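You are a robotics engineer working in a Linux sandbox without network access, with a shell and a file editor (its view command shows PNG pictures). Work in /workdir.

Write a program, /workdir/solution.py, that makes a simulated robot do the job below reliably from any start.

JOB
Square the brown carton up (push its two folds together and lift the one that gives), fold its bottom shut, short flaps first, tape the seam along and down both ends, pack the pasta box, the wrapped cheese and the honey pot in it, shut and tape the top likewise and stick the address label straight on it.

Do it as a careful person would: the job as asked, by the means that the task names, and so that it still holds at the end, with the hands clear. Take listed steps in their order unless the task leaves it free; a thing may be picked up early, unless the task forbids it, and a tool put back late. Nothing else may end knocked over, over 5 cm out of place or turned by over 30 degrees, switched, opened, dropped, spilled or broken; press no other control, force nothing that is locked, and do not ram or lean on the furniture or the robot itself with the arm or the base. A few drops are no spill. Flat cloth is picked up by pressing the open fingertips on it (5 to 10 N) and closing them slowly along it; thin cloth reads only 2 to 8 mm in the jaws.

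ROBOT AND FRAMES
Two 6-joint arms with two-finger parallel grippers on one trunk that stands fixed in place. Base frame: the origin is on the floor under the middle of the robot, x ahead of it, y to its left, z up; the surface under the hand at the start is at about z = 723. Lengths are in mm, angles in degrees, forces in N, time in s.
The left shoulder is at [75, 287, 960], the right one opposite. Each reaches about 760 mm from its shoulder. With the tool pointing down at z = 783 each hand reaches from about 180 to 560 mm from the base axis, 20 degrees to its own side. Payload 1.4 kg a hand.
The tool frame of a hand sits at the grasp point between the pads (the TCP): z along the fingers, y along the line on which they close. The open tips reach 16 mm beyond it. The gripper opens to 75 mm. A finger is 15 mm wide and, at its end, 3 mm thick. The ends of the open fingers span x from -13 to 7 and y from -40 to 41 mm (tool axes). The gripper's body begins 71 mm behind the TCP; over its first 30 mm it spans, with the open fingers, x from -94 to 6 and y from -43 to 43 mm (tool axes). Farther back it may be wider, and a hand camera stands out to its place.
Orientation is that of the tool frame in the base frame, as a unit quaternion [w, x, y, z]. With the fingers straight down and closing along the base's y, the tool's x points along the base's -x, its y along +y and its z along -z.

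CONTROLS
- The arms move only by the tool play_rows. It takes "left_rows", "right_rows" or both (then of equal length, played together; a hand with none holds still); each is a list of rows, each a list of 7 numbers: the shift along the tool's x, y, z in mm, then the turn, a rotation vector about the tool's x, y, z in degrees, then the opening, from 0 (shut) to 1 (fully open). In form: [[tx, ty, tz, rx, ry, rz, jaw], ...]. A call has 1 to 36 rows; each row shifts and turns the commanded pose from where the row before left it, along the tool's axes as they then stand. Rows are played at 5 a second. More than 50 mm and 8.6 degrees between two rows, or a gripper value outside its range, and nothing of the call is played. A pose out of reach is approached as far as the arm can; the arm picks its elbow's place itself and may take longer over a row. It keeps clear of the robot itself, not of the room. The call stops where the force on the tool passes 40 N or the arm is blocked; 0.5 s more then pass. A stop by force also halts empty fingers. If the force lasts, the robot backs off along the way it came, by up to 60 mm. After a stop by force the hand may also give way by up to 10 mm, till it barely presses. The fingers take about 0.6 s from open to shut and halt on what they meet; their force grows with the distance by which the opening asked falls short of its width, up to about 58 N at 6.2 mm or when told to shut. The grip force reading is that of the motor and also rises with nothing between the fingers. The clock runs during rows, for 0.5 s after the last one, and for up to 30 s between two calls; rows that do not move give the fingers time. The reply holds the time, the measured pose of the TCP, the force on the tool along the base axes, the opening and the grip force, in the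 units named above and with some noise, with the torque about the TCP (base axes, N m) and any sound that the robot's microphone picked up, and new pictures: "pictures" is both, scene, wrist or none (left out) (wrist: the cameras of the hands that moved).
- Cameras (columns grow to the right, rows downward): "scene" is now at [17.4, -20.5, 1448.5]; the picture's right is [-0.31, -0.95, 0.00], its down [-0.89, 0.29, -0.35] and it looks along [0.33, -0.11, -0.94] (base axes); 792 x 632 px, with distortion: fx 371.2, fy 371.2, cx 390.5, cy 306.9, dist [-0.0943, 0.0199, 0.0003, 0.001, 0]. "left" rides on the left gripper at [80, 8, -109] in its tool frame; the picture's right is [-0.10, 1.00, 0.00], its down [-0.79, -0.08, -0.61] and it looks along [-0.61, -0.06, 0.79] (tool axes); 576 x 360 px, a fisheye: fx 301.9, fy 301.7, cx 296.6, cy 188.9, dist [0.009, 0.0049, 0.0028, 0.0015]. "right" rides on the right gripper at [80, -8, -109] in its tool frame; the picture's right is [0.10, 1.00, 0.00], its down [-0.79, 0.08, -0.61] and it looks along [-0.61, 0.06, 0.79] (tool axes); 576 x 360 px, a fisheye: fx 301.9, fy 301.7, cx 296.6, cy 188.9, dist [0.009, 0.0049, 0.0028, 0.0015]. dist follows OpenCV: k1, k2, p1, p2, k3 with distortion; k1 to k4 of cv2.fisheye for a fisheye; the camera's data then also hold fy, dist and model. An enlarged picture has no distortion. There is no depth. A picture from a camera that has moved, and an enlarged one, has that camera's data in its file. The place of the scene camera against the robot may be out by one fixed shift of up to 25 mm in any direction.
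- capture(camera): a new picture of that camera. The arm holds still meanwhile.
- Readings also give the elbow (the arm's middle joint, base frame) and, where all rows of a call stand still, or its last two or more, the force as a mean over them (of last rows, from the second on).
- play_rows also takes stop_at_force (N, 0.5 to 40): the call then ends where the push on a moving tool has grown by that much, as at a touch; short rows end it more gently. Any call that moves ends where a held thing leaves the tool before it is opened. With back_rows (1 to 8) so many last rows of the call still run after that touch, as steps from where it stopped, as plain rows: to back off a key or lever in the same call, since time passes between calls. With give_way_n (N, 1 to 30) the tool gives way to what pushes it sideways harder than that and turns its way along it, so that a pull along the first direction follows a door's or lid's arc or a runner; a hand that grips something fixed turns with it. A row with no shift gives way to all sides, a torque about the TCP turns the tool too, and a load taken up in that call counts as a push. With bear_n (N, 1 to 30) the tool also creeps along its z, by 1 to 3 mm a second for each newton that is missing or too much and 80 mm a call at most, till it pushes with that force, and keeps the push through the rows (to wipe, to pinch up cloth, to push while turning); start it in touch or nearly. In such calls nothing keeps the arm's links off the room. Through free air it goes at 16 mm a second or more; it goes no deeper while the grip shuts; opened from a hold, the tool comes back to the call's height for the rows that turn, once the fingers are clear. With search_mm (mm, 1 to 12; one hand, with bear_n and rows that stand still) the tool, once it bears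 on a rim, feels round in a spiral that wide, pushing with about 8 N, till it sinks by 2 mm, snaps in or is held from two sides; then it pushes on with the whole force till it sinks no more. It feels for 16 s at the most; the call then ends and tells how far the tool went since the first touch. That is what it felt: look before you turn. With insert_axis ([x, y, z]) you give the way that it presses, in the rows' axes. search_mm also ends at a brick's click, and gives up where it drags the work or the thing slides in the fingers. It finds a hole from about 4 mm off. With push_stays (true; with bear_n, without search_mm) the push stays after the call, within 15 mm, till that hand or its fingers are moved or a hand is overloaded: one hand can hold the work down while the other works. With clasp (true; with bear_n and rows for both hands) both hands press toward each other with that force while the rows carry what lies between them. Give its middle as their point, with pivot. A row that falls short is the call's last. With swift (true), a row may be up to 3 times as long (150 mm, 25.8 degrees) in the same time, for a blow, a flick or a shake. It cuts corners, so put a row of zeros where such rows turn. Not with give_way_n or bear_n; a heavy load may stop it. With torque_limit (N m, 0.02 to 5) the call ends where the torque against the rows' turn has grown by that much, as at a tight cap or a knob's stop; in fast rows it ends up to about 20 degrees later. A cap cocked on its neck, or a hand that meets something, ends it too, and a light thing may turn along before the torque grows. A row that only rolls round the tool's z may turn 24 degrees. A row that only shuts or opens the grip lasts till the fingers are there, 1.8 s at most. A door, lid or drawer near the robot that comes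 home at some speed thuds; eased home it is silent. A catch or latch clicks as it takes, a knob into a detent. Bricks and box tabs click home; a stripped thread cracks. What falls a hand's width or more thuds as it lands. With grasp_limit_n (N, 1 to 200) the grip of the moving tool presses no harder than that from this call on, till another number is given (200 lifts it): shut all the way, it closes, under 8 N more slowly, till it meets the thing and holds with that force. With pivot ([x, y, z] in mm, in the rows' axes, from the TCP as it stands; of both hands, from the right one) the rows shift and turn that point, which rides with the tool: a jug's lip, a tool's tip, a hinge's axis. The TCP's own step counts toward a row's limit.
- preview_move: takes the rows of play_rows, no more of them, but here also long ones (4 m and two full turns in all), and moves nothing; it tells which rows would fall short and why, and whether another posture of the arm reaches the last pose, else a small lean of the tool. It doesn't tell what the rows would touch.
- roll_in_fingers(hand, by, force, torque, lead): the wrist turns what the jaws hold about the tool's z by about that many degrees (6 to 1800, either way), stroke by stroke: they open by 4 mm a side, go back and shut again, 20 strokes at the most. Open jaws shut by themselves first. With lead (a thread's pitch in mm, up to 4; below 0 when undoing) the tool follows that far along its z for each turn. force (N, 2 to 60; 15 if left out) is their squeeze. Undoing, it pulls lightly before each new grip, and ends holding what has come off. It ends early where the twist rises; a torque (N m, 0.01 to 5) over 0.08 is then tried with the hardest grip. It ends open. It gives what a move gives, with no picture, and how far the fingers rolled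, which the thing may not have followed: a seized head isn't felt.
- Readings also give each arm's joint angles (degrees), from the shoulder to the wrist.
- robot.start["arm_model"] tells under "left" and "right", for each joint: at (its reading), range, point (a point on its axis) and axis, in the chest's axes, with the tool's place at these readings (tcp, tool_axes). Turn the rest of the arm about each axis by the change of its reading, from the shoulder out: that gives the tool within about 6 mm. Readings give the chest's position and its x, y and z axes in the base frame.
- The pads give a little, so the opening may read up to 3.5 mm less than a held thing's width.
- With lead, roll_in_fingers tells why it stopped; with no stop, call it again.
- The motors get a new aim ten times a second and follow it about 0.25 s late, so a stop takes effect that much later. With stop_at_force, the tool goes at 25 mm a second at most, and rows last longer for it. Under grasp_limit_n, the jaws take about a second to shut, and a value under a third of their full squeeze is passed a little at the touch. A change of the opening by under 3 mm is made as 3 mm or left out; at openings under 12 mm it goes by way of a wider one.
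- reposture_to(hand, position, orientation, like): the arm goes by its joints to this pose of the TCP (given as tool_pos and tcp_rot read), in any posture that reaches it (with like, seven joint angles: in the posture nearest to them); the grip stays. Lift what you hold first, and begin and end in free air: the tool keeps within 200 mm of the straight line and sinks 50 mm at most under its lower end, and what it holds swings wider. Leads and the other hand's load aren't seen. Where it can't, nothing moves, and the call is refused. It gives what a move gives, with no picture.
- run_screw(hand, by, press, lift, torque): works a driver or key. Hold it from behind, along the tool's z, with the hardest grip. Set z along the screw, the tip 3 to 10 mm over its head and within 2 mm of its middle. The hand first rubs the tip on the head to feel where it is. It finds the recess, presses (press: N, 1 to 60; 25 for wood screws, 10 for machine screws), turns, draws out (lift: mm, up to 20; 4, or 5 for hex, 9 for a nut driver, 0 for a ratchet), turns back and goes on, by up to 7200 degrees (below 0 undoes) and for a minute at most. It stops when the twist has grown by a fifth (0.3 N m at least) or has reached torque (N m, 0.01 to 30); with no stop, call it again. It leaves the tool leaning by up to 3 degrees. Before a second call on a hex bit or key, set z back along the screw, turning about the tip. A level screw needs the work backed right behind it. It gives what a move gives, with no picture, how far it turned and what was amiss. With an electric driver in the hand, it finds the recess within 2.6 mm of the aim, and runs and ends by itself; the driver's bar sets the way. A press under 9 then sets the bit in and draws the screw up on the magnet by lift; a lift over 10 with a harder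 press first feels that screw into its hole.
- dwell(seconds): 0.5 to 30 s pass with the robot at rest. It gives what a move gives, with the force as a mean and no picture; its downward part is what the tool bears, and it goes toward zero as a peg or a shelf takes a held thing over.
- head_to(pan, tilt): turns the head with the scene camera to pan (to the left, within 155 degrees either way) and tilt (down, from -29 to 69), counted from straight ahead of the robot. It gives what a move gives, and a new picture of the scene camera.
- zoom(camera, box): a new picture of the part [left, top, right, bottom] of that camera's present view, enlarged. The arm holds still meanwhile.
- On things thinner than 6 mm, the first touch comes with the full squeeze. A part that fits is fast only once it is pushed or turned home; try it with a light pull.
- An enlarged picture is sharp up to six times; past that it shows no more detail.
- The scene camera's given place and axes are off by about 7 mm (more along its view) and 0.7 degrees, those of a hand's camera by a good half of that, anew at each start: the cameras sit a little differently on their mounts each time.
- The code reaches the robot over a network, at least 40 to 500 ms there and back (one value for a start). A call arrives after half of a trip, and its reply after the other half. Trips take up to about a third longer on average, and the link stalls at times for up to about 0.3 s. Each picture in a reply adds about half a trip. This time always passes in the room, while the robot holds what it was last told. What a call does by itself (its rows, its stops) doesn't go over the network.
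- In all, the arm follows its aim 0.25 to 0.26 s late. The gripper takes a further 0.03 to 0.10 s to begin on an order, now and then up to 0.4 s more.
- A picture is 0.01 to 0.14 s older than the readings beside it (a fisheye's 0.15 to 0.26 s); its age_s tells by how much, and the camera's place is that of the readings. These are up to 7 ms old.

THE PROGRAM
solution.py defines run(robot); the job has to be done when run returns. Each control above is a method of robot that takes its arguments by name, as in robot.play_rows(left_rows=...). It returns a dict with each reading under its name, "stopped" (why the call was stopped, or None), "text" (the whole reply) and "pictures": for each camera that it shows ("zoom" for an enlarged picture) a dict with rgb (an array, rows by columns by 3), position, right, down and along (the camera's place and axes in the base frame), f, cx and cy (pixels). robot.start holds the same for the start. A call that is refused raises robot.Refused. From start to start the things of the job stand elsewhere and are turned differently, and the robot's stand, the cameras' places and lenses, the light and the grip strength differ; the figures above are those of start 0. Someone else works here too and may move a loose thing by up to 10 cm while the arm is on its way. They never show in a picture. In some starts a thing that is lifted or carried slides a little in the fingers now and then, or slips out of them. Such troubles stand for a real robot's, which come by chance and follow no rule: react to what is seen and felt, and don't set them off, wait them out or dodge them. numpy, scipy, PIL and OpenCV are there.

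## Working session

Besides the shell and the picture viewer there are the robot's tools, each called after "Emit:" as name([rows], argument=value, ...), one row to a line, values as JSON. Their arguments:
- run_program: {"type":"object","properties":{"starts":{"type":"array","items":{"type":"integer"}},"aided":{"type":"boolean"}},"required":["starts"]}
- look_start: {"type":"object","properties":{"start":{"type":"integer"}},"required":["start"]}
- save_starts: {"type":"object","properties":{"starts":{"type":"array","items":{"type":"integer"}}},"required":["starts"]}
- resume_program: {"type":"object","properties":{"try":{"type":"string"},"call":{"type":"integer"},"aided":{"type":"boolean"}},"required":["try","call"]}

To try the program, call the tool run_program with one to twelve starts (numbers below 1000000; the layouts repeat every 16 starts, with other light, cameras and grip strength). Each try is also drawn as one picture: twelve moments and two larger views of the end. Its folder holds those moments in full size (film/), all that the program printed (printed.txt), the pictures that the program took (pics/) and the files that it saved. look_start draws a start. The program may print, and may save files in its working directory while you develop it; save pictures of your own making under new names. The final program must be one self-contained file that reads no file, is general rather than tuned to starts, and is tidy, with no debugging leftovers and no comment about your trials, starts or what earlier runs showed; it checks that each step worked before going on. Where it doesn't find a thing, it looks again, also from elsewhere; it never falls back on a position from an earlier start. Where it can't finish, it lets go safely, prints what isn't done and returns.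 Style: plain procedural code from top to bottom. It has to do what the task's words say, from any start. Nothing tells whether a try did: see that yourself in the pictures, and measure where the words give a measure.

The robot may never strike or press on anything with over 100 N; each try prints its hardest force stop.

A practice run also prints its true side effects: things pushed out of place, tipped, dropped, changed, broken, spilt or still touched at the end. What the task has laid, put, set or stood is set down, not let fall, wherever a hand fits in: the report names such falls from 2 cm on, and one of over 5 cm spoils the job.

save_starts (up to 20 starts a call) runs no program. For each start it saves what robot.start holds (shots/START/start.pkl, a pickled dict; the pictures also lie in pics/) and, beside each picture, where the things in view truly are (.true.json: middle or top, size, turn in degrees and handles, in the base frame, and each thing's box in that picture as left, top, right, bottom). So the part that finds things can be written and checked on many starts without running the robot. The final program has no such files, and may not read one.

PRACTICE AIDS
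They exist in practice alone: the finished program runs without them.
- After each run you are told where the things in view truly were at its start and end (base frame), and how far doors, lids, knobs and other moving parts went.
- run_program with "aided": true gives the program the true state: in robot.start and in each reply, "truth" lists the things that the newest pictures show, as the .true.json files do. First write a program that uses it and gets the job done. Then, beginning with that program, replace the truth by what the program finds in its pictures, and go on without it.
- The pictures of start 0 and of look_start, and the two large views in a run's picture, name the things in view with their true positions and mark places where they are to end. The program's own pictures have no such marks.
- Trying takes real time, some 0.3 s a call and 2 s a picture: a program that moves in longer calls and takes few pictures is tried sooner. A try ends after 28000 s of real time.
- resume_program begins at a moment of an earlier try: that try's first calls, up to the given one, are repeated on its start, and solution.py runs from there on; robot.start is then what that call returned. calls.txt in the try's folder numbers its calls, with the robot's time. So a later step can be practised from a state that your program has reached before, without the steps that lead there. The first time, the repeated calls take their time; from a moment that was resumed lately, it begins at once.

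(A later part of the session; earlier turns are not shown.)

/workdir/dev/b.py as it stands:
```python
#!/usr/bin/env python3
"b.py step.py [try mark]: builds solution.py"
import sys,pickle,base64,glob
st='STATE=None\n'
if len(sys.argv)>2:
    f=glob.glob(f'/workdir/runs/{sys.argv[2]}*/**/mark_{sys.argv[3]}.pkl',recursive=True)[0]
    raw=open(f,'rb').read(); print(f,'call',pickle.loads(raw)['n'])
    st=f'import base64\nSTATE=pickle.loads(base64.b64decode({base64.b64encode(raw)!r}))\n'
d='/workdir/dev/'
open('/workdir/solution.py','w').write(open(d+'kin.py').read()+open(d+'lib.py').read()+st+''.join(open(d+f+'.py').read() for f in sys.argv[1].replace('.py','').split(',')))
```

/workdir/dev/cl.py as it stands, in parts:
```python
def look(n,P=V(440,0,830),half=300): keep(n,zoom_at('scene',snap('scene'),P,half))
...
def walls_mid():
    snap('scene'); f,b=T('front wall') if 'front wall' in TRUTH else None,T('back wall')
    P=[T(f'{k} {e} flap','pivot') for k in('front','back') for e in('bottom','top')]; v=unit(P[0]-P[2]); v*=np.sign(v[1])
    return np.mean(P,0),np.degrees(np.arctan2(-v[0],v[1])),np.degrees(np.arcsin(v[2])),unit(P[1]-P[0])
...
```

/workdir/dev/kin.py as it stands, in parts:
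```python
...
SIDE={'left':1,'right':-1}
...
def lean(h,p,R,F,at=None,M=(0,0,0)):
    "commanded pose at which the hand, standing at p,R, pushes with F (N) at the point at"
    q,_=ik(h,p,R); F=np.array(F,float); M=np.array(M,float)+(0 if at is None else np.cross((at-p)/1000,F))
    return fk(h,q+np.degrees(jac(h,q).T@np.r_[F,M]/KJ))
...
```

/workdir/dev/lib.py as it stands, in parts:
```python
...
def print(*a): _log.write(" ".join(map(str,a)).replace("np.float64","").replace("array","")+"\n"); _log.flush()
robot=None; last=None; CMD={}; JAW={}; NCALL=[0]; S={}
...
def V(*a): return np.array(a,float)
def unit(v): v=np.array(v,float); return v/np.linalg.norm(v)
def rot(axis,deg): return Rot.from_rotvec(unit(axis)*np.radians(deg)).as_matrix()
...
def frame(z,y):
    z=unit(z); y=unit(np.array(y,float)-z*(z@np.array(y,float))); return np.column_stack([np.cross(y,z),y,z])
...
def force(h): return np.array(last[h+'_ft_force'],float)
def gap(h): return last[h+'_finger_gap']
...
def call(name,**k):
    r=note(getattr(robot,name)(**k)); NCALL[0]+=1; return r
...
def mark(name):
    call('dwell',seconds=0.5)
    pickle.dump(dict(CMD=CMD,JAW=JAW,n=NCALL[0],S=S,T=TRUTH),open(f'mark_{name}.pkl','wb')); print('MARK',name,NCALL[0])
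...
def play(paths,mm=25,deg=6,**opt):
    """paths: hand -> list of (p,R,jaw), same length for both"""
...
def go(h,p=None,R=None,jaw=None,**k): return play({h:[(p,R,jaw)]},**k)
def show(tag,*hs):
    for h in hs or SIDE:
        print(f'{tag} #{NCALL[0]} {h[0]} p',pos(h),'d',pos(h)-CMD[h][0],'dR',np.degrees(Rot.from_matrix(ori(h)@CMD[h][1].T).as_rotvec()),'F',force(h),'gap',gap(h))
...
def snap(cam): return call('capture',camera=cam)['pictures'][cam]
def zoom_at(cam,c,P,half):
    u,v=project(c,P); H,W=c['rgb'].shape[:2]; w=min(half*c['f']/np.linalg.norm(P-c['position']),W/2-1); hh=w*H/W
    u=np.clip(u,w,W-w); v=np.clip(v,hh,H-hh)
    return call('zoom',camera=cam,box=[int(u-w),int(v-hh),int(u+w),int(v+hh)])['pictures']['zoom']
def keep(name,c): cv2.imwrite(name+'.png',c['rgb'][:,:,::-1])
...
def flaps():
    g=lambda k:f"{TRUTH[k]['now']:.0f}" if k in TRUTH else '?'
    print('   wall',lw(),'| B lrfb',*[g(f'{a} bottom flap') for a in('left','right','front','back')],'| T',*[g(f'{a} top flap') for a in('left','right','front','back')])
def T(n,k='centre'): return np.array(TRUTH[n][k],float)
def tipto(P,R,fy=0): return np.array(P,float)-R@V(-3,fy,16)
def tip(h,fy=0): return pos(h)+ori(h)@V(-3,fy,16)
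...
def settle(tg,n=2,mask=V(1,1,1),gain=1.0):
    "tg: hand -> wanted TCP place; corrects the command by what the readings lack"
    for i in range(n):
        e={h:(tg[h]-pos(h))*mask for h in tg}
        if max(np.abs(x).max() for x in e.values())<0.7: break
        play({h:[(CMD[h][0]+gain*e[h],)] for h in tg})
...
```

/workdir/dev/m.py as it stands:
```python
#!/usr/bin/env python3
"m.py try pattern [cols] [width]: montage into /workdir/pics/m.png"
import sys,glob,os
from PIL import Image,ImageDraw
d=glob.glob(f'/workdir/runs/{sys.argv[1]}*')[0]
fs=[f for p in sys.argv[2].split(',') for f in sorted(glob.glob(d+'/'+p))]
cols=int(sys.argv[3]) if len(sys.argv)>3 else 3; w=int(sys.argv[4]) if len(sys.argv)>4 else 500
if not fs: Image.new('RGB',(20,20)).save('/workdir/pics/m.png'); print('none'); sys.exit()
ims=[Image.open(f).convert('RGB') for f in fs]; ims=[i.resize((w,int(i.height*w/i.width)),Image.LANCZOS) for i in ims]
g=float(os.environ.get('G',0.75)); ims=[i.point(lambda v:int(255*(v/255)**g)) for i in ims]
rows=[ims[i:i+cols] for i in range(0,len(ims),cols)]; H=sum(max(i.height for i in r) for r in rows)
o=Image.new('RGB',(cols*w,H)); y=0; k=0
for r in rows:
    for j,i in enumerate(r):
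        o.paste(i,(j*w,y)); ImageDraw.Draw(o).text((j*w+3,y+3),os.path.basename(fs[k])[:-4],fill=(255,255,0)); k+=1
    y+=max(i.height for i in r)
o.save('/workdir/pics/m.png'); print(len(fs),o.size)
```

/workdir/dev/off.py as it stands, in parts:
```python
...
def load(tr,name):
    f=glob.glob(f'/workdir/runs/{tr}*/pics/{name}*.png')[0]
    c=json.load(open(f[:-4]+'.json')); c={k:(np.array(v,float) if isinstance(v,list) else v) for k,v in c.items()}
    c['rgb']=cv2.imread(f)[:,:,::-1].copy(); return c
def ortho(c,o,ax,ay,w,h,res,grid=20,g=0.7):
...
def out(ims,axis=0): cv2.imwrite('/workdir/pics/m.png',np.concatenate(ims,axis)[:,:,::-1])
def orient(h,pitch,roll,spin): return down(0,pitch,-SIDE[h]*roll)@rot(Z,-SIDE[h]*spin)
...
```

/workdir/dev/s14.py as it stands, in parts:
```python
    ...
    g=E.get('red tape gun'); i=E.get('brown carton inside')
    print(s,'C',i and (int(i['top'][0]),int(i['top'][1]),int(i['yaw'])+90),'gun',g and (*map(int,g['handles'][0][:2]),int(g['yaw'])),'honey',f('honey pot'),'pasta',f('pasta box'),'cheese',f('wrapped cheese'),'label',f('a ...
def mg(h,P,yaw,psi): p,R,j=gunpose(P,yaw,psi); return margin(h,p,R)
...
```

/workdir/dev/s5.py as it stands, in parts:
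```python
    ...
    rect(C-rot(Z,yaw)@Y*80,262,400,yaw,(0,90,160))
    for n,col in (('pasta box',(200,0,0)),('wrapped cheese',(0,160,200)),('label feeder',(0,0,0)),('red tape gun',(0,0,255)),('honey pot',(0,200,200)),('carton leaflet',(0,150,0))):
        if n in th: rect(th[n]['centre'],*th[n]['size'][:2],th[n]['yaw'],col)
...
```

```bash
cd /workdir/dev
cat > v2.py <<'E'
exec(open('off.py').read())
ims=[]
for k in range(16):
    tr=f'{64+k//8:03}_start{k}'; d=f'/workdir/runs/{tr}'
    f=d+'/pics/003_scene'; c=json.load(open(f+'.json')); c={a:(np.array(b,float) if isinstance(b,list) else b) for a,b in c.items()}; c['rgb']=cv2.imread(f+'.png')[:,:,::-1].copy()
    im=ortho(c,V(600,0,720),-Y,-X,1300,900,3,grid=100,g=0.7); cv2.putText(im,str(k),(20,30),0,0.8,(255,0,0),2); ims.append(im)
    t=pickle.load(open(d+'/D.pkl','rb'))['truth']
    print(k,[(e['centre'][:2],e.get('yaw')) for n,e in t.items() if 'leaf' in n],t['label feeder']['centre'][:2], t['label feeder']['size'])
print(t['carton leaflet'],t['address label'])
out([np.concatenate(ims[i:i+4],1) for i in range(0,16,4)])
E
python3 v2.py
```

```text
0 [([649.0, -425.0], -90.0)] [506.0, 200.0] [120.0, 118.0, 75.0]
1 [] [660.0, 185.0] [120.0, 118.0, 75.0]Traceback (most recent call last):
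  File "/workdir/dev/v2.py", line 8, in <module>
    print(k,[(e['centre'][:2],e.get('yaw')) for n,e in t.items() if 'leaf' in n],t['label feeder']['centre'][:2], t['label feeder']['size'])
                                                                                 ~^^^^^^^^^^^^^^^^
KeyError: 'label feeder'
```

View /workdir/pics/m.png

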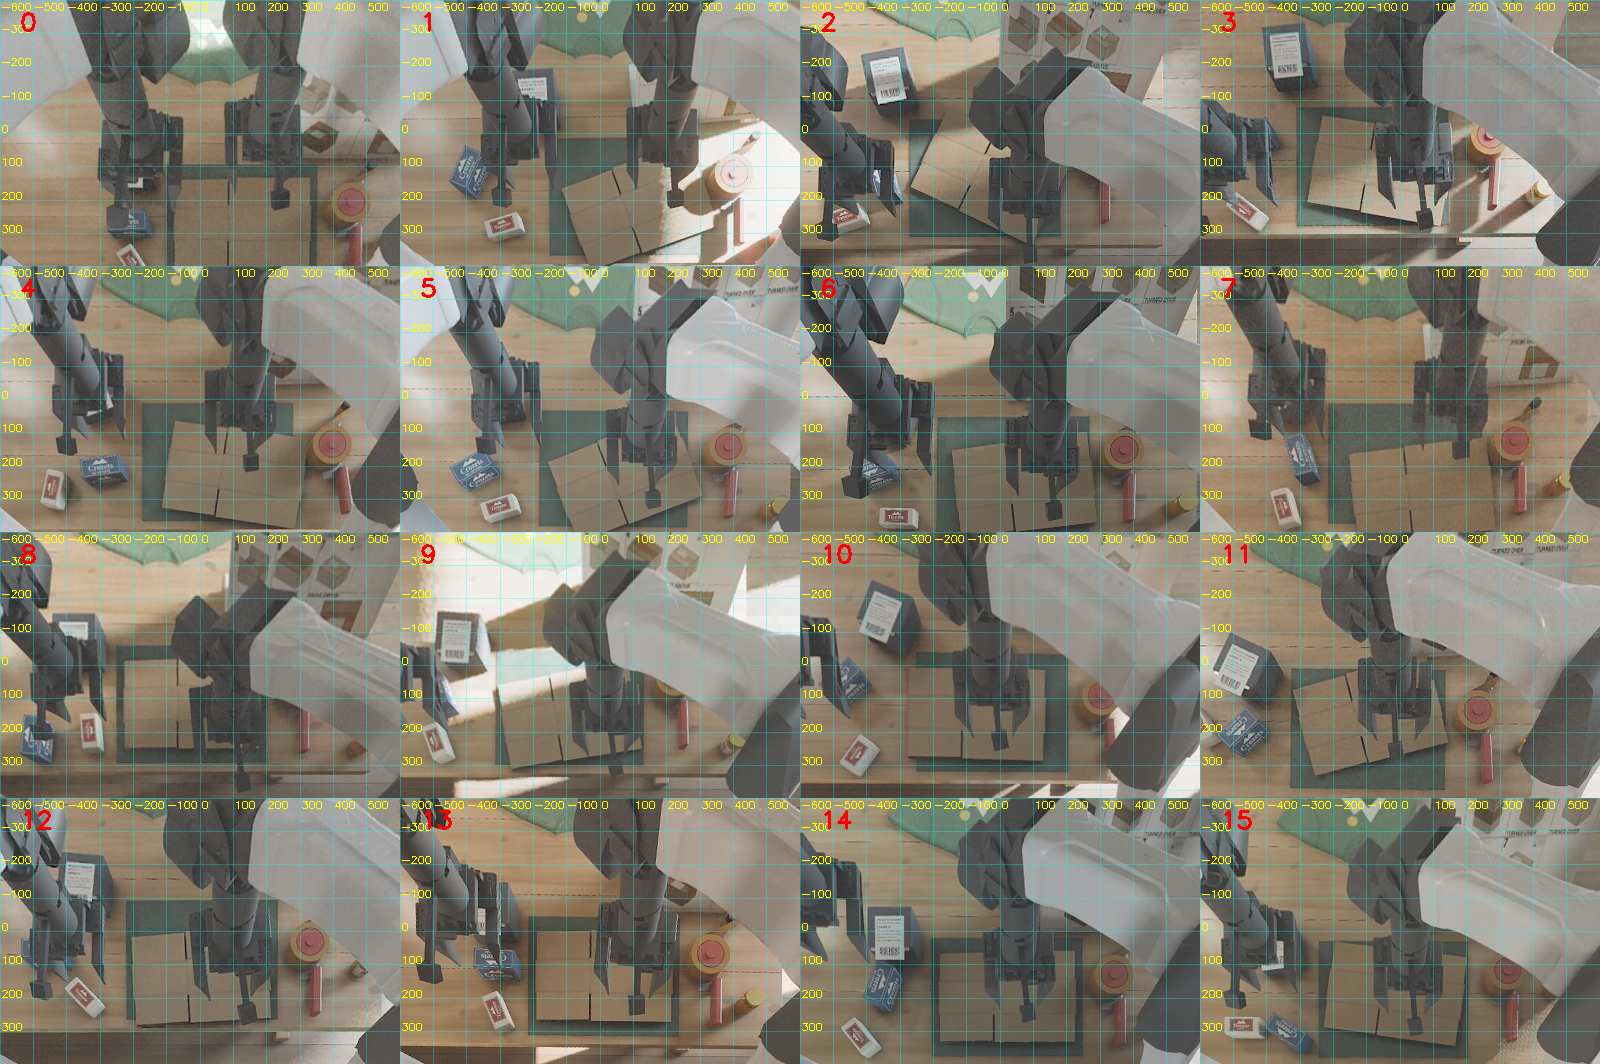

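```bash
cd /workdir/dev; sed -i "s/,t\['label feeder'\]\['centre'\]\[:2\], t\['label feeder'\]\['size'\])/,end='')/; s/^print(t\['carton leaflet'\],t\['address label'\])/print(t['address label'])/" v2.py; python3 v2.py
```

```text
0 [([649.0, -425.0], -90.0)]1 []2 []3 []4 []5 []6 []7 []8 []9 []10 []11 []12 []13 []14 [([699.0, -325.0], -90.0)]15 []{'name': 'address label', 'centre': [511.0, 359.0, 795.0], 'size': [76.0, 114.0, 0.0], 'yaw': -82.0, 'tilt': 0, 'foot_top_z': [794.0, 796.0]}
```

View /workdir/pics/m.png

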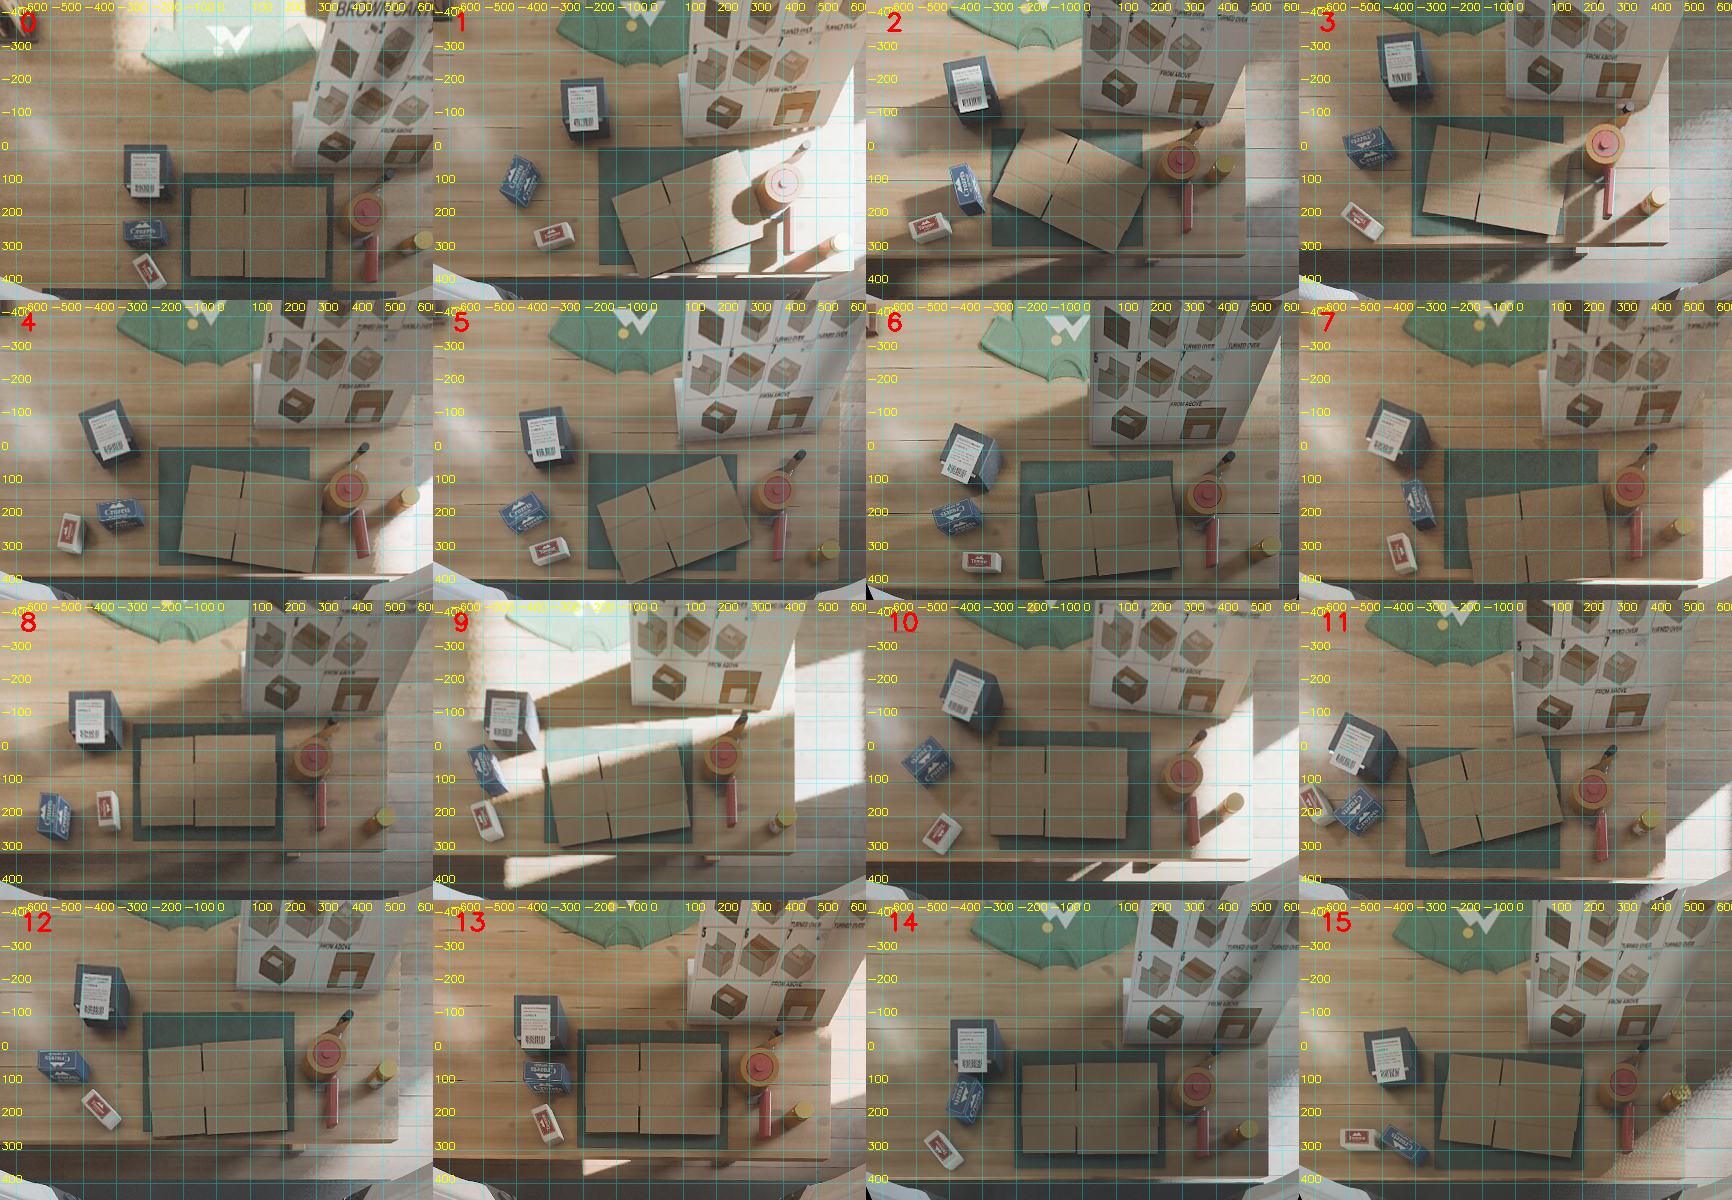

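```bash
cd /workdir/dev
cat > t41.py <<'E'
def main():
    c,yaw,_,_=walls_mid(); a=rot(Z,yaw)@X; v=np.cross(Z,a)
    g=c-a*30+Z*28
    def fork(h,p,F,out):
        s=SIDE[h]; R=orient(h,35,30,0,yaw); P=p+v*s*(84+out); return (*lean(h,tipto(P,R,37.5*s),R,-s*F*v,P),1)
    def st(tag):
        cc,yy,tl,ax=walls_mid(); vv=rot(Z,yy)@Y; aa=rot(Z,yy)@X
        print(tag,cc,round(yy,1),round(tl,1),ax*10,*[(h[0],(tip(h,37.5*SIDE[h])-cc)@np.column_stack([aa,vv,Z]),force(h)) for h in SIDE]); return cc,yy
    B=lambda p,F,out=0,**k: play({h:[fork(h,p,F,out)] for h in SIDE},**k)
    B(g+V(-40,0,90),0,60); B(g,0,25); B(g,0,8)
    settle({h:fork(h,g,0,8)[0] for h in SIDE}); st('near')
    B(g,14,mm=6,deg=3); st('F14'); look('f16',g,170)
    B(g+Z*35,14,mm=6); st('lift'); call('dwell',seconds=5); st('5s'); look('f17',g,170)
    B(g,14,mm=6); st('down'); B(g-a*60,14,mm=10); st('drag');  B(g-a*150,14,mm=10); st('drag')
E
python3 b.py fold,cl,gunlib,t41 061 back
```

```text
/workdir/runs/061_start10/mark_back.pkl call 331
```

Emit:
resume_program(try="061_start10", call=331, aided=true)

```text
start 10: the program ran to its end; ended at 650 s after 24 calls; force stops 0; side effects: parcel is still touched; parcel back is still touched; picture: runs/066_start10/film.png
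truly, at the start (base frame, mm): pasta box middle [517.0, 396.0, 750.0], turned 133.0 degrees; brown carton inside top [407.0, 114.0, 806.0], turned -91.0 degrees; wrapped cheese middle [321.0, 364.0, 740.0], turned 144.0 degrees; honey pot middle [398.0, -456.0, 751.0], turned 46.0 degrees; address label middle [665.0, 279.0, 795.0], turned -112.0 degrees; brown carton back bottom flap middle [356.0, -45.0, 734.0], turned to 0.0 degrees (shut 90.0, open 0.0); brown carton front bottom flap middle [360.0, 115.0, 725.0], turned to 0.0 degrees (shut 90.0, open 0.0); brown carton back wall middle [448.0, -47.0, 734.0], turned to 178.0 degrees (shut 90.0, open 0.0); brown carton left bottom flap middle [365.0, 155.0, 731.0], turned to 0.0 degrees (shut 90.0, open 0.0); brown carton left wall middle [452.0, 153.0, 731.0], turned to 2.0 degrees (shut 90.0, open 0.0); brown carton back top flap middle [539.0, -50.0, 734.0], turned to 0.0 degrees (shut 90.0, open 0.0); brown carton front top flap middle [543.0, 110.0, 725.0], turned to 0.0 degrees (shut 90.0, open 0.0); brown carton left top flap middle [540.0, 150.0, 731.0], turned to 0.0 degrees (shut 90.0, open 0.0); red tape gun middle [443.0, -330.0, 749.0], turned 4.0 degrees
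truly, at the end (base frame, mm): brown carton middle [453.0, 43.0, 854.0], turned -160.0 degrees; pasta box middle [517.0, 396.0, 750.0], turned 133.0 degrees; brown carton inside top [480.0, -33.0, 900.0], turned -160.0 degrees; wrapped cheese middle [321.0, 364.0, 740.0], turned 144.0 degrees; address label middle [665.0, 279.0, 795.0], turned -112.0 degrees; brown carton back bottom flap middle [491.0, -73.0, 906.0], turned to 90.4 degrees (shut 90.0, open 0.0); brown carton front bottom flap middle [466.0, 5.0, 906.0], turned to 88.8 degrees (shut 90.0, open 0.0); brown carton right bottom flap middle [402.0, -62.0, 896.0], turned to 98.1 degrees (shut 90.0, open 0.0); brown carton back wall middle [505.0, -112.0, 856.0], turned to 91.1 degrees (shut 90.0, open 0.0); brown carton right wall middle [364.0, -75.0, 855.0], turned to 88.9 degrees (shut 90.0, open 0.0); brown carton back top flap middle [504.0, -109.0, 764.0], turned to 4.7 degrees (shut 90.0, open 0.0); brown carton front top flap middle [453.0, 43.0, 763.0], turned to -0.7 degrees (shut 90.0, open 0.0); brown carton right top flap middle [364.0, -75.0, 768.0], turned to -0.1 degrees (shut 90.0, open 0.0); brown carton left wall middle [594.0, 6.0, 855.0], turned to 88.9 degrees (shut 90.0, open 0.0); red tape gun middle [443.0, -303.0, 749.0], turned 7.0 degrees; carton leaflet middle [804.0, -279.0, 853.0], turned -99.0 degrees
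truly, parts that move: brown carton back bottom flap turns from 90 (shut) to 0 (open) degrees: 0 at the start, 0 to 90.5 on the way, 90.4 at the end; brown carton front bottom flap turns from 90 (shut) to 0 (open) degrees: 0 at the start, 0 to 88.9 on the way, 88.8 at the end; brown carton back wall turns from 90 (shut) to 0 (open) degrees: 178 at the start, 91.1 to 178 on the way, 91.1 at the end; brown carton left bottom flap turns from 90 (shut) to 0 (open) degrees: 0 at the start, 0 to 99.1 on the way, 99.1 at the end; brown carton left wall turns from 90 (shut) to 0 (open) degrees: 2 at the start, 2 to 88.9 on the way, 88.9 at the end; brown carton back top flap turns from 90 (shut) to 0 (open) degrees: 0 at the start, 0 to 5.2 on the way, 4.7 at the end; brown carton front top flap turns from 90 (shut) to 0 (open) degrees: 0 at the start, -3.3 to 2.3 on the way, -0.7 at the end; brown carton left top flap turns from 90 (shut) to 0 (open) degrees: 0 at the start, 0 to 0 on the way, 0 at the end
```

```bash
cd /workdir/dev; head -c 5000 ../runs/066*/log.txt ; tail -5 ../runs/066*/printed.txt; python3 m.py 066 'f1*.png' 2 560
```

```text
near [629.   -3.  854.5] 12.0 0.0 [  0.   0. -10.] ('l', ([-32.7,  94.7,  24.4]), ([ 4.1, -1.9,  1. ])) ('r', ([-29.7, -91.5,  25.8]), ([11.2,  1.9,  1.3]))
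  !! arms -11 at row 8 of 10 call 339
F14 [629.2  -5.5 856. ] 13.4 -1.1 [  0.   -0.2 -10. ] ('l', ([-38.3,  82.6,  23.7]), ([ 5.3, 10.7,  3.4])) ('r', ([-34.2, -71.8,  29.5]), ([ -3.7, -13.6,  -1.9]))
  !! arms -11 at row 5 of 6 call 343
lift [627.5  -3.5 880.5] 20.7 -8.8 [-1.  -2.  -9.7] ('l', ([-31.4,  85.8,  21.3]), ([-4.8, 12.4, -6. ])) ('r', ([-30.2, -68.7,  48. ]), ([ -5.8, -14.3,  -2.5]))
5s [626.   -3.5 880.5] 21.0 -8.4 [-1.  -2.  -9.8] ('l', ([-31.2,  86.2,  21.5]), ([-2.6,  9.5, -4.7])) ('r', ([-30.1, -68.9,  47.8]), ([ -4.3, -13.2,  -1.9]))
  !! arms -10 at row 0 of 6 call 349
down [623.5  -5.8 857.2] 21.4 -0.7 [ -0.3  -0.3 -10. ] ('l', ([-35.2,  83. ,  23.8]), ([-5.4, 11.1, 10.1])) ('r', ([-32.5, -72.4,  31.7]), ([ 10.6, -11.8,   0.5]))
  !! arms -10 at row 0 of 6 call 351
drag [568.5 -16.5 854.5] 18.9 0.0 [  0.   0. -10.] ('l', ([-35.9,  82.8,  24.9]), ([5.1, 6.9, 2.4])) ('r', ([-33.3, -74.8,  29.1]), ([13.4, -9.5, -2. ]))
  !! arms -9 at row 0 of 9 call 353
drag [479.  -34.8 855.2] 18.5 -0.7 [  0.   0. -10.] ('l', ([-34.6,  85.2,  24.6]), ([2.5, 8.4, 0.5])) ('r', ([-33.1, -76.3,  29.7]), ([ 11.8, -11.4,  -1.7]))
2 (1120, 446)
```

View /workdir/pics/m.png

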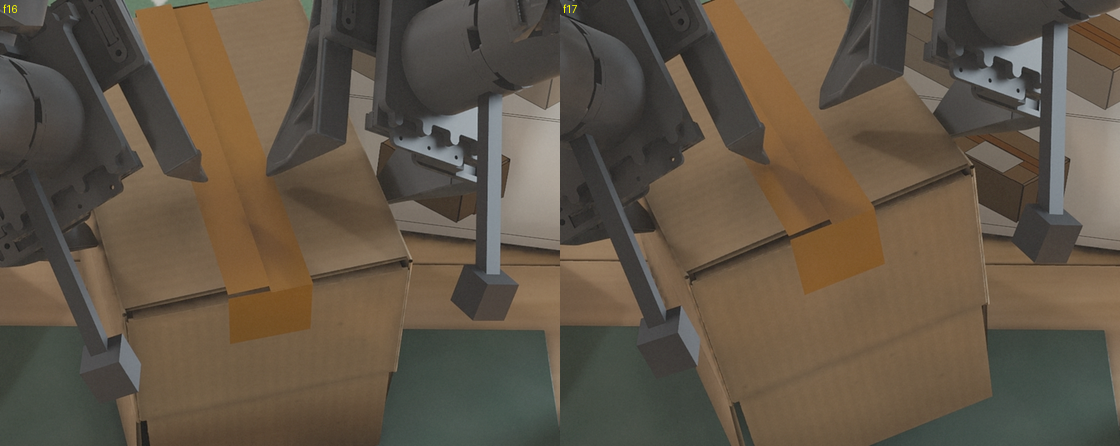

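```bash
cd /workdir/dev
cat > cl.py <<'E'
def look(n,P=V(440,0,830),half=300): keep(n,zoom_at('scene',snap('scene'),P,half))
def fork(h,c,yaw,d,F=0,out=0,half=84):
    s=SIDE[h]; W=rot(Z,yaw); R=W@rot(Y,d-90)@orient(h,0,30); P=c+W@Y*s*(half+out)
    return (*lean(h,tipto(P,R,37.5*s),R,-s*F*(W@Y),P),1)
def both(*argsets,**k): return play({h:[fork(h,*a) for a in argsets] for h in SIDE},**k)
def walls_mid():
    snap('scene')
    P=[T(f'{k} {e} flap','pivot') for k in('front','back') for e in('bottom','top')]; v=unit(P[0]-P[2]); v*=np.sign(v[1])
    return np.mean(P,0),round(np.degrees(np.arctan2(-v[0],v[1])),1),round(np.degrees(np.arcsin(v[2])),1),unit(P[1]-P[0])*10
def stand_path(c,yaw0,end,yaw1,off=0,psi=65,dip=15,depth=28,shear=0,H=82,far=131,near=131):
    "c: middle of the lying carton's walls; yaw0: heading of its axis; end: middle of where it is to stand"
    def pose(t,yaw,mid,g,up=0,deep=depth,loose=0):
        A=rot(Z,yaw)@rot(Y,t); o=V(mid[0],mid[1],723+far*np.sin(np.radians(t))+(H+2)*np.cos(np.radians(t))+up)
        R=A@rot(Y,loose)@frame(rot(Z,psi)@X,-Z)
        return (o+A@V(-near+deep,off+shear*(1-t/90),H)-R@V(3,0,16),R,g/75)
    a=rot(Z,yaw0)@X; m=c+a*(far-far*np.cos(np.radians(dip))+(H+2)*np.sin(np.radians(dip)))
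    p,R,j=pose(0,yaw0,c,50,0,depth,dip)
    W=[(p-R[:,2]*(depth+14)/np.cos(np.radians(psi))/np.cos(np.radians(dip))*1.0,R,j),(p,R,j),pose(dip/2,yaw0,(c+m)/2,20,0,depth,dip/2),pose(dip*0.7,yaw0,c+(m-c)*0.7,0,0,depth,dip*0.3)]
    W2=[pose(t,yaw0+(yaw1-yaw0)*(t-dip)/(90-dip),m+(end-m)*min(1,(t-dip)/50),0,30) for t in np.linspace(dip,90,7)]
    return W,W2,pose(90,yaw1,end,0,0)
E
cat > t42.py <<'E'
def main():
    c,yaw,_,_=walls_mid(); a=rot(Z,yaw)@X; g=c-a*95
    both((g-a*70+Z*60,yaw,45,0,40),(g-a*45,yaw,25,0,22),(g,yaw,25,0,22)); both((g,yaw,25,0,8)); settle({h:fork(h,g,yaw,25,0,8)[0] for h in SIDE})
    both((g,yaw,25,14),mm=6,deg=3); print('sq',walls_mid()); show('sq')
    e=V(520,0,943)
    for k,d in ((0.35,33),(0.7,42),(1,50)):
        both((g+(e+Z*52-g)*k,yaw*(1-k),d,14),mm=10,deg=3); print(k,walls_mid())
    look('t0')
    both((e+Z*52,0,75,14),mm=10,deg=3); print('air',walls_mid()); both((e,0,75,14),mm=6); print('down',walls_mid()); show('dn'); look('t1')
    both((e,0,75,0,0),(e,0,75,0,20),mm=6,deg=3); both((e+V(-15,0,55),0,70,0,25),(e+V(-100,0,70),0,65,0,130)); go('left',V(350,300,1000))
    c,yaw,_,_=walls_mid(); print('free',c,yaw); flaps(); mark('side')
    h='right'; W,W2,F=stand_path(c,yaw,V(420,0,0),0,off=25,psi=58,dip=10,H=122,far=53,near=127)
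    p,R,j=W[0]; play({h:[(V(380,-200,1030),orient(h,30,45,-50),j),(p+V(-10,0,30),R,j),W[0]]}); play({h:W[1:2]},mm=12); print(walls_mid()); look('t2')
    play({h:W[2:]},mm=6,deg=3,grasp_limit_n=30); print('pinch',gap(h),walls_mid())
    play({h:W2[:4]},mm=15,deg=4); print(walls_mid()); flaps(); play({h:W2[4:]},mm=15,deg=4); print(walls_mid()); flaps(); look('t3'); play({h:[F]},mm=5); print(walls_mid()); flaps()
    go(h,jaw=0.4); p,R=CMD[h]; play({h:[(p-R[:,2]*30+Z*35,R),(p-R[:,2]*120+V(-40,0,30),R)]})
    go(h,V(400,-230,1020),orient(h,20,30),1); print(walls_mid()); flaps(); look('t4'); mark('up')
E
python3 b.py fold,cl,gunlib,t42 061 back
```

```text
/workdir/runs/061_start10/mark_back.pkl call 331
```

Emit:
resume_program(try="061_start10", call=331, aided=true)

```text
start 10: the program ran to its end; ended at 681 s after 49 calls; force stops 0; side effects: none; picture: runs/067_start10/film.png
truly, at the start (base frame, mm): pasta box middle [517.0, 396.0, 750.0], turned 133.0 degrees; brown carton inside top [407.0, 114.0, 806.0], turned -91.0 degrees; wrapped cheese middle [321.0, 364.0, 740.0], turned 144.0 degrees; honey pot middle [398.0, -456.0, 751.0], turned 46.0 degrees; address label middle [665.0, 279.0, 795.0], turned -112.0 degrees; brown carton back bottom flap middle [356.0, -45.0, 734.0], turned to 0.0 degrees (shut 90.0, open 0.0); brown carton front bottom flap middle [360.0, 115.0, 725.0], turned to 0.0 degrees (shut 90.0, open 0.0); brown carton back wall middle [448.0, -47.0, 734.0], turned to 178.0 degrees (shut 90.0, open 0.0); brown carton left bottom flap middle [365.0, 155.0, 731.0], turned to 0.0 degrees (shut 90.0, open 0.0); brown carton left wall middle [452.0, 153.0, 731.0], turned to 2.0 degrees (shut 90.0, open 0.0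); brown carton back top flap middle [539.0, -50.0, 734.0], turned to 0.0 degrees (shut 90.0, open 0.0); brown carton front top flap middle [543.0, 110.0, 725.0], turned to 0.0 degrees (shut 90.0, open 0.0); brown carton left top flap middle [540.0, 150.0, 731.0], turned to 0.0 degrees (shut 90.0, open 0.0); red tape gun middle [443.0, -330.0, 749.0], turned 4.0 degrees
truly, at the end (base frame, mm): brown carton middle [423.0, 69.0, 775.0], turned 4.0 degrees; pasta box middle [517.0, 396.0, 750.0], turned 133.0 degrees; brown carton inside top [428.0, -13.0, 732.0], turned 4.0 degrees; wrapped cheese middle [321.0, 364.0, 740.0], turned 144.0 degrees; honey pot middle [398.0, -456.0, 751.0], turned 46.0 degrees; address label middle [665.0, 279.0, 795.0], turned -112.0 degrees; brown carton back top flap middle [427.0, -90.0, 870.0], turned to 3.2 degrees (shut 90.0, open 0.0); brown carton back wall middle [427.0, -94.0, 779.0], turned to 87.7 degrees (shut 90.0, open 0.0); brown carton left top flap middle [304.0, -19.0, 864.0], turned to 1.2 degrees (shut 90.0, open 0.0); red tape gun middle [443.0, -303.0, 749.0], turned 7.0 degrees; brown carton front top flap middle [423.0, 72.0, 867.0], turned to -0.8 degrees (shut 90.0, open 0.0); brown carton right top flap middle [547.0, -3.0, 865.0], turned to -0.8 degrees (shut 90.0, open 0.0); brown carton left wall middle [303.0, -21.0, 777.0], turned to 92.3 degrees (shut 90.0, open 0.0); brown carton back bottom flap middle [425.0, -55.0, 728.0], turned to 90.4 degrees (shut 90.0, open 0.0); brown carton left bottom flap middle [344.0, -21.0, 735.0], turned to 97.1 degrees (shut 90.0, open 0.0); brown carton right wall middle [547.0, -5.0, 777.0], turned to 92.3 degrees (shut 90.0, open 0.0)
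truly, parts that move: brown carton back bottom flap turns from 90 (shut) to 0 (open) degrees: 0 at the start, 0 to 90.5 on the way, 90.4 at the end; brown carton front bottom flap turns from 90 (shut) to 0 (open) degrees: 0 at the start, 0 to 88.9 on the way, 88.8 at the end; brown carton back wall turns from 90 (shut) to 0 (open) degrees: 178 at the start, 87.7 to 178 on the way, 87.7 at the end; brown carton left bottom flap turns from 90 (shut) to 0 (open) degrees: 0 at the start, 0 to 98.1 on the way, 97.1 at the end; brown carton left wall turns from 90 (shut) to 0 (open) degrees: 2 at the start, 2 to 92.3 on the way, 92.3 at the end; brown carton back top flap turns from 90 (shut) to 0 (open) degrees: 0 at the start, 0 to 4.8 on the way, 3.2 at the end; brown carton front top flap turns from 90 (shut) to 0 (open) degrees: 0 at the start, -0.8 to 0 on the way, -0.8 at the end; brown carton left top flap turns from 90 (shut) to 0 (open) degrees: 0 at the start, 0 to 1.3 on the way, 1.2 at the end
```

```bash
cd /workdir/dev; head -c 5000 ../runs/067*/log.txt ; tail -5 ../runs/067*/printed.txt; python3 m.py 067 't?.png' 3 480
```

```text
  !! arms -11 at row 9 of 10 call 337
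sq (([625.5,   0.5, 854.5]), (14.1), (0.0), ([ -0.1,   0. , -10. ]))
sq #338 l p [476.9  21.2 866. ] d [ -9.8  37.8 -33. ] dR [9.2 5.1 5.9] F [ 3.   7.8 -2.7] gap 75.1
sq #338 r p [511.4 -78.9 866.2] d [ 21.1 -25.3  -9.9] dR [-4.8 -2.3 -7.6] F [  2.6 -13.4   1.8] gap 73.9
  !! arms -11 at row 2 of 7 call 339
0.35 (([625.5,   0. , 878. ]), (9.1), (0.0), ([-2.7, -0.4, -9.6]))
  !! arms -11 at row 5 of 6 call 341
0.7 (([610. ,  -0.5, 897. ]), (5.3), (-0.7), ([-5.2, -0.6, -8.5]))
  !! arms -14 at row 4 of 5 call 343
1 (([596.8,  -2.8, 925.5]), (1.4), (-3.1), ([-6.8, -0.6, -7.4]))
  !! arms -14 at row 0 of 9 call 347
air (([524.5,  17.5, 893.8]), (2.9), (12.3), ([-10. ,  -0.5,   0.2]))
  !! arms -14 at row 8 of 9 call 349
down (([511.5, -16. , 848. ]), (9.5), (-0.7), ([-9.9, -1.7,  0.2]))
dn #350 l p [497.8  49.7 975.6] d [ -8.5  28.3 -20.8] dR [8.8 3.8 1.9] F [9.4 8.2 9.1] gap 75.1
dn #350 r p [503.4 -59.3 985.5] d [ -2.9 -37.9 -10.9] dR [-9.6  1.2 -3.3] F [  0.5 -18.   11.9] gap 73.9
  !! arms -13 at row 1 of 12 call 353
free [513.5 -10.5 846.5] 8.8
   wall 92.3 | B lrfb 98 97 89 90 | T 1 -0 -1 3
MARK side 357
(([513.5, -10.5, 846.5]), (8.8), (0.3), ([-9.9, -1.5,  0. ]))
pinch 2.9 (([526.8,  -7.8, 851.5]), (9.5), (-0.7), ([-9.8, -1.6,  1.1]))
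(([445.2, -12. , 867.8]), (5.3), (-2.4), ([-6.8, -0.3,  7.4]))
   wall 92.3 | B lrfb 98 97 89 90 | T 1 -3 -1 3
(([435.5, -12.5, 795.8]), (1.7), (-1.7), ([-1.4,  0.3,  9.9]))
   wall 92.3 | B lrfb 97 97 89 90 | T 1 -6 -1 3
(([424. , -12.2, 780.2]), (1.4), (-1.7), ([-0.2,  0.3, 10. ]))
   wall 92.3 | B lrfb 97 97 89 90 | T 1 -1 -1 3
(([425. , -12.8, 777. ]), (1.4), (-1.0), ([ 0. ,  0.2, 10. ]))
   wall 92.3 | B lrfb 97 97 89 90 | T 1 -1 -1 3
MARK up 379
5 (1440, 766)
```

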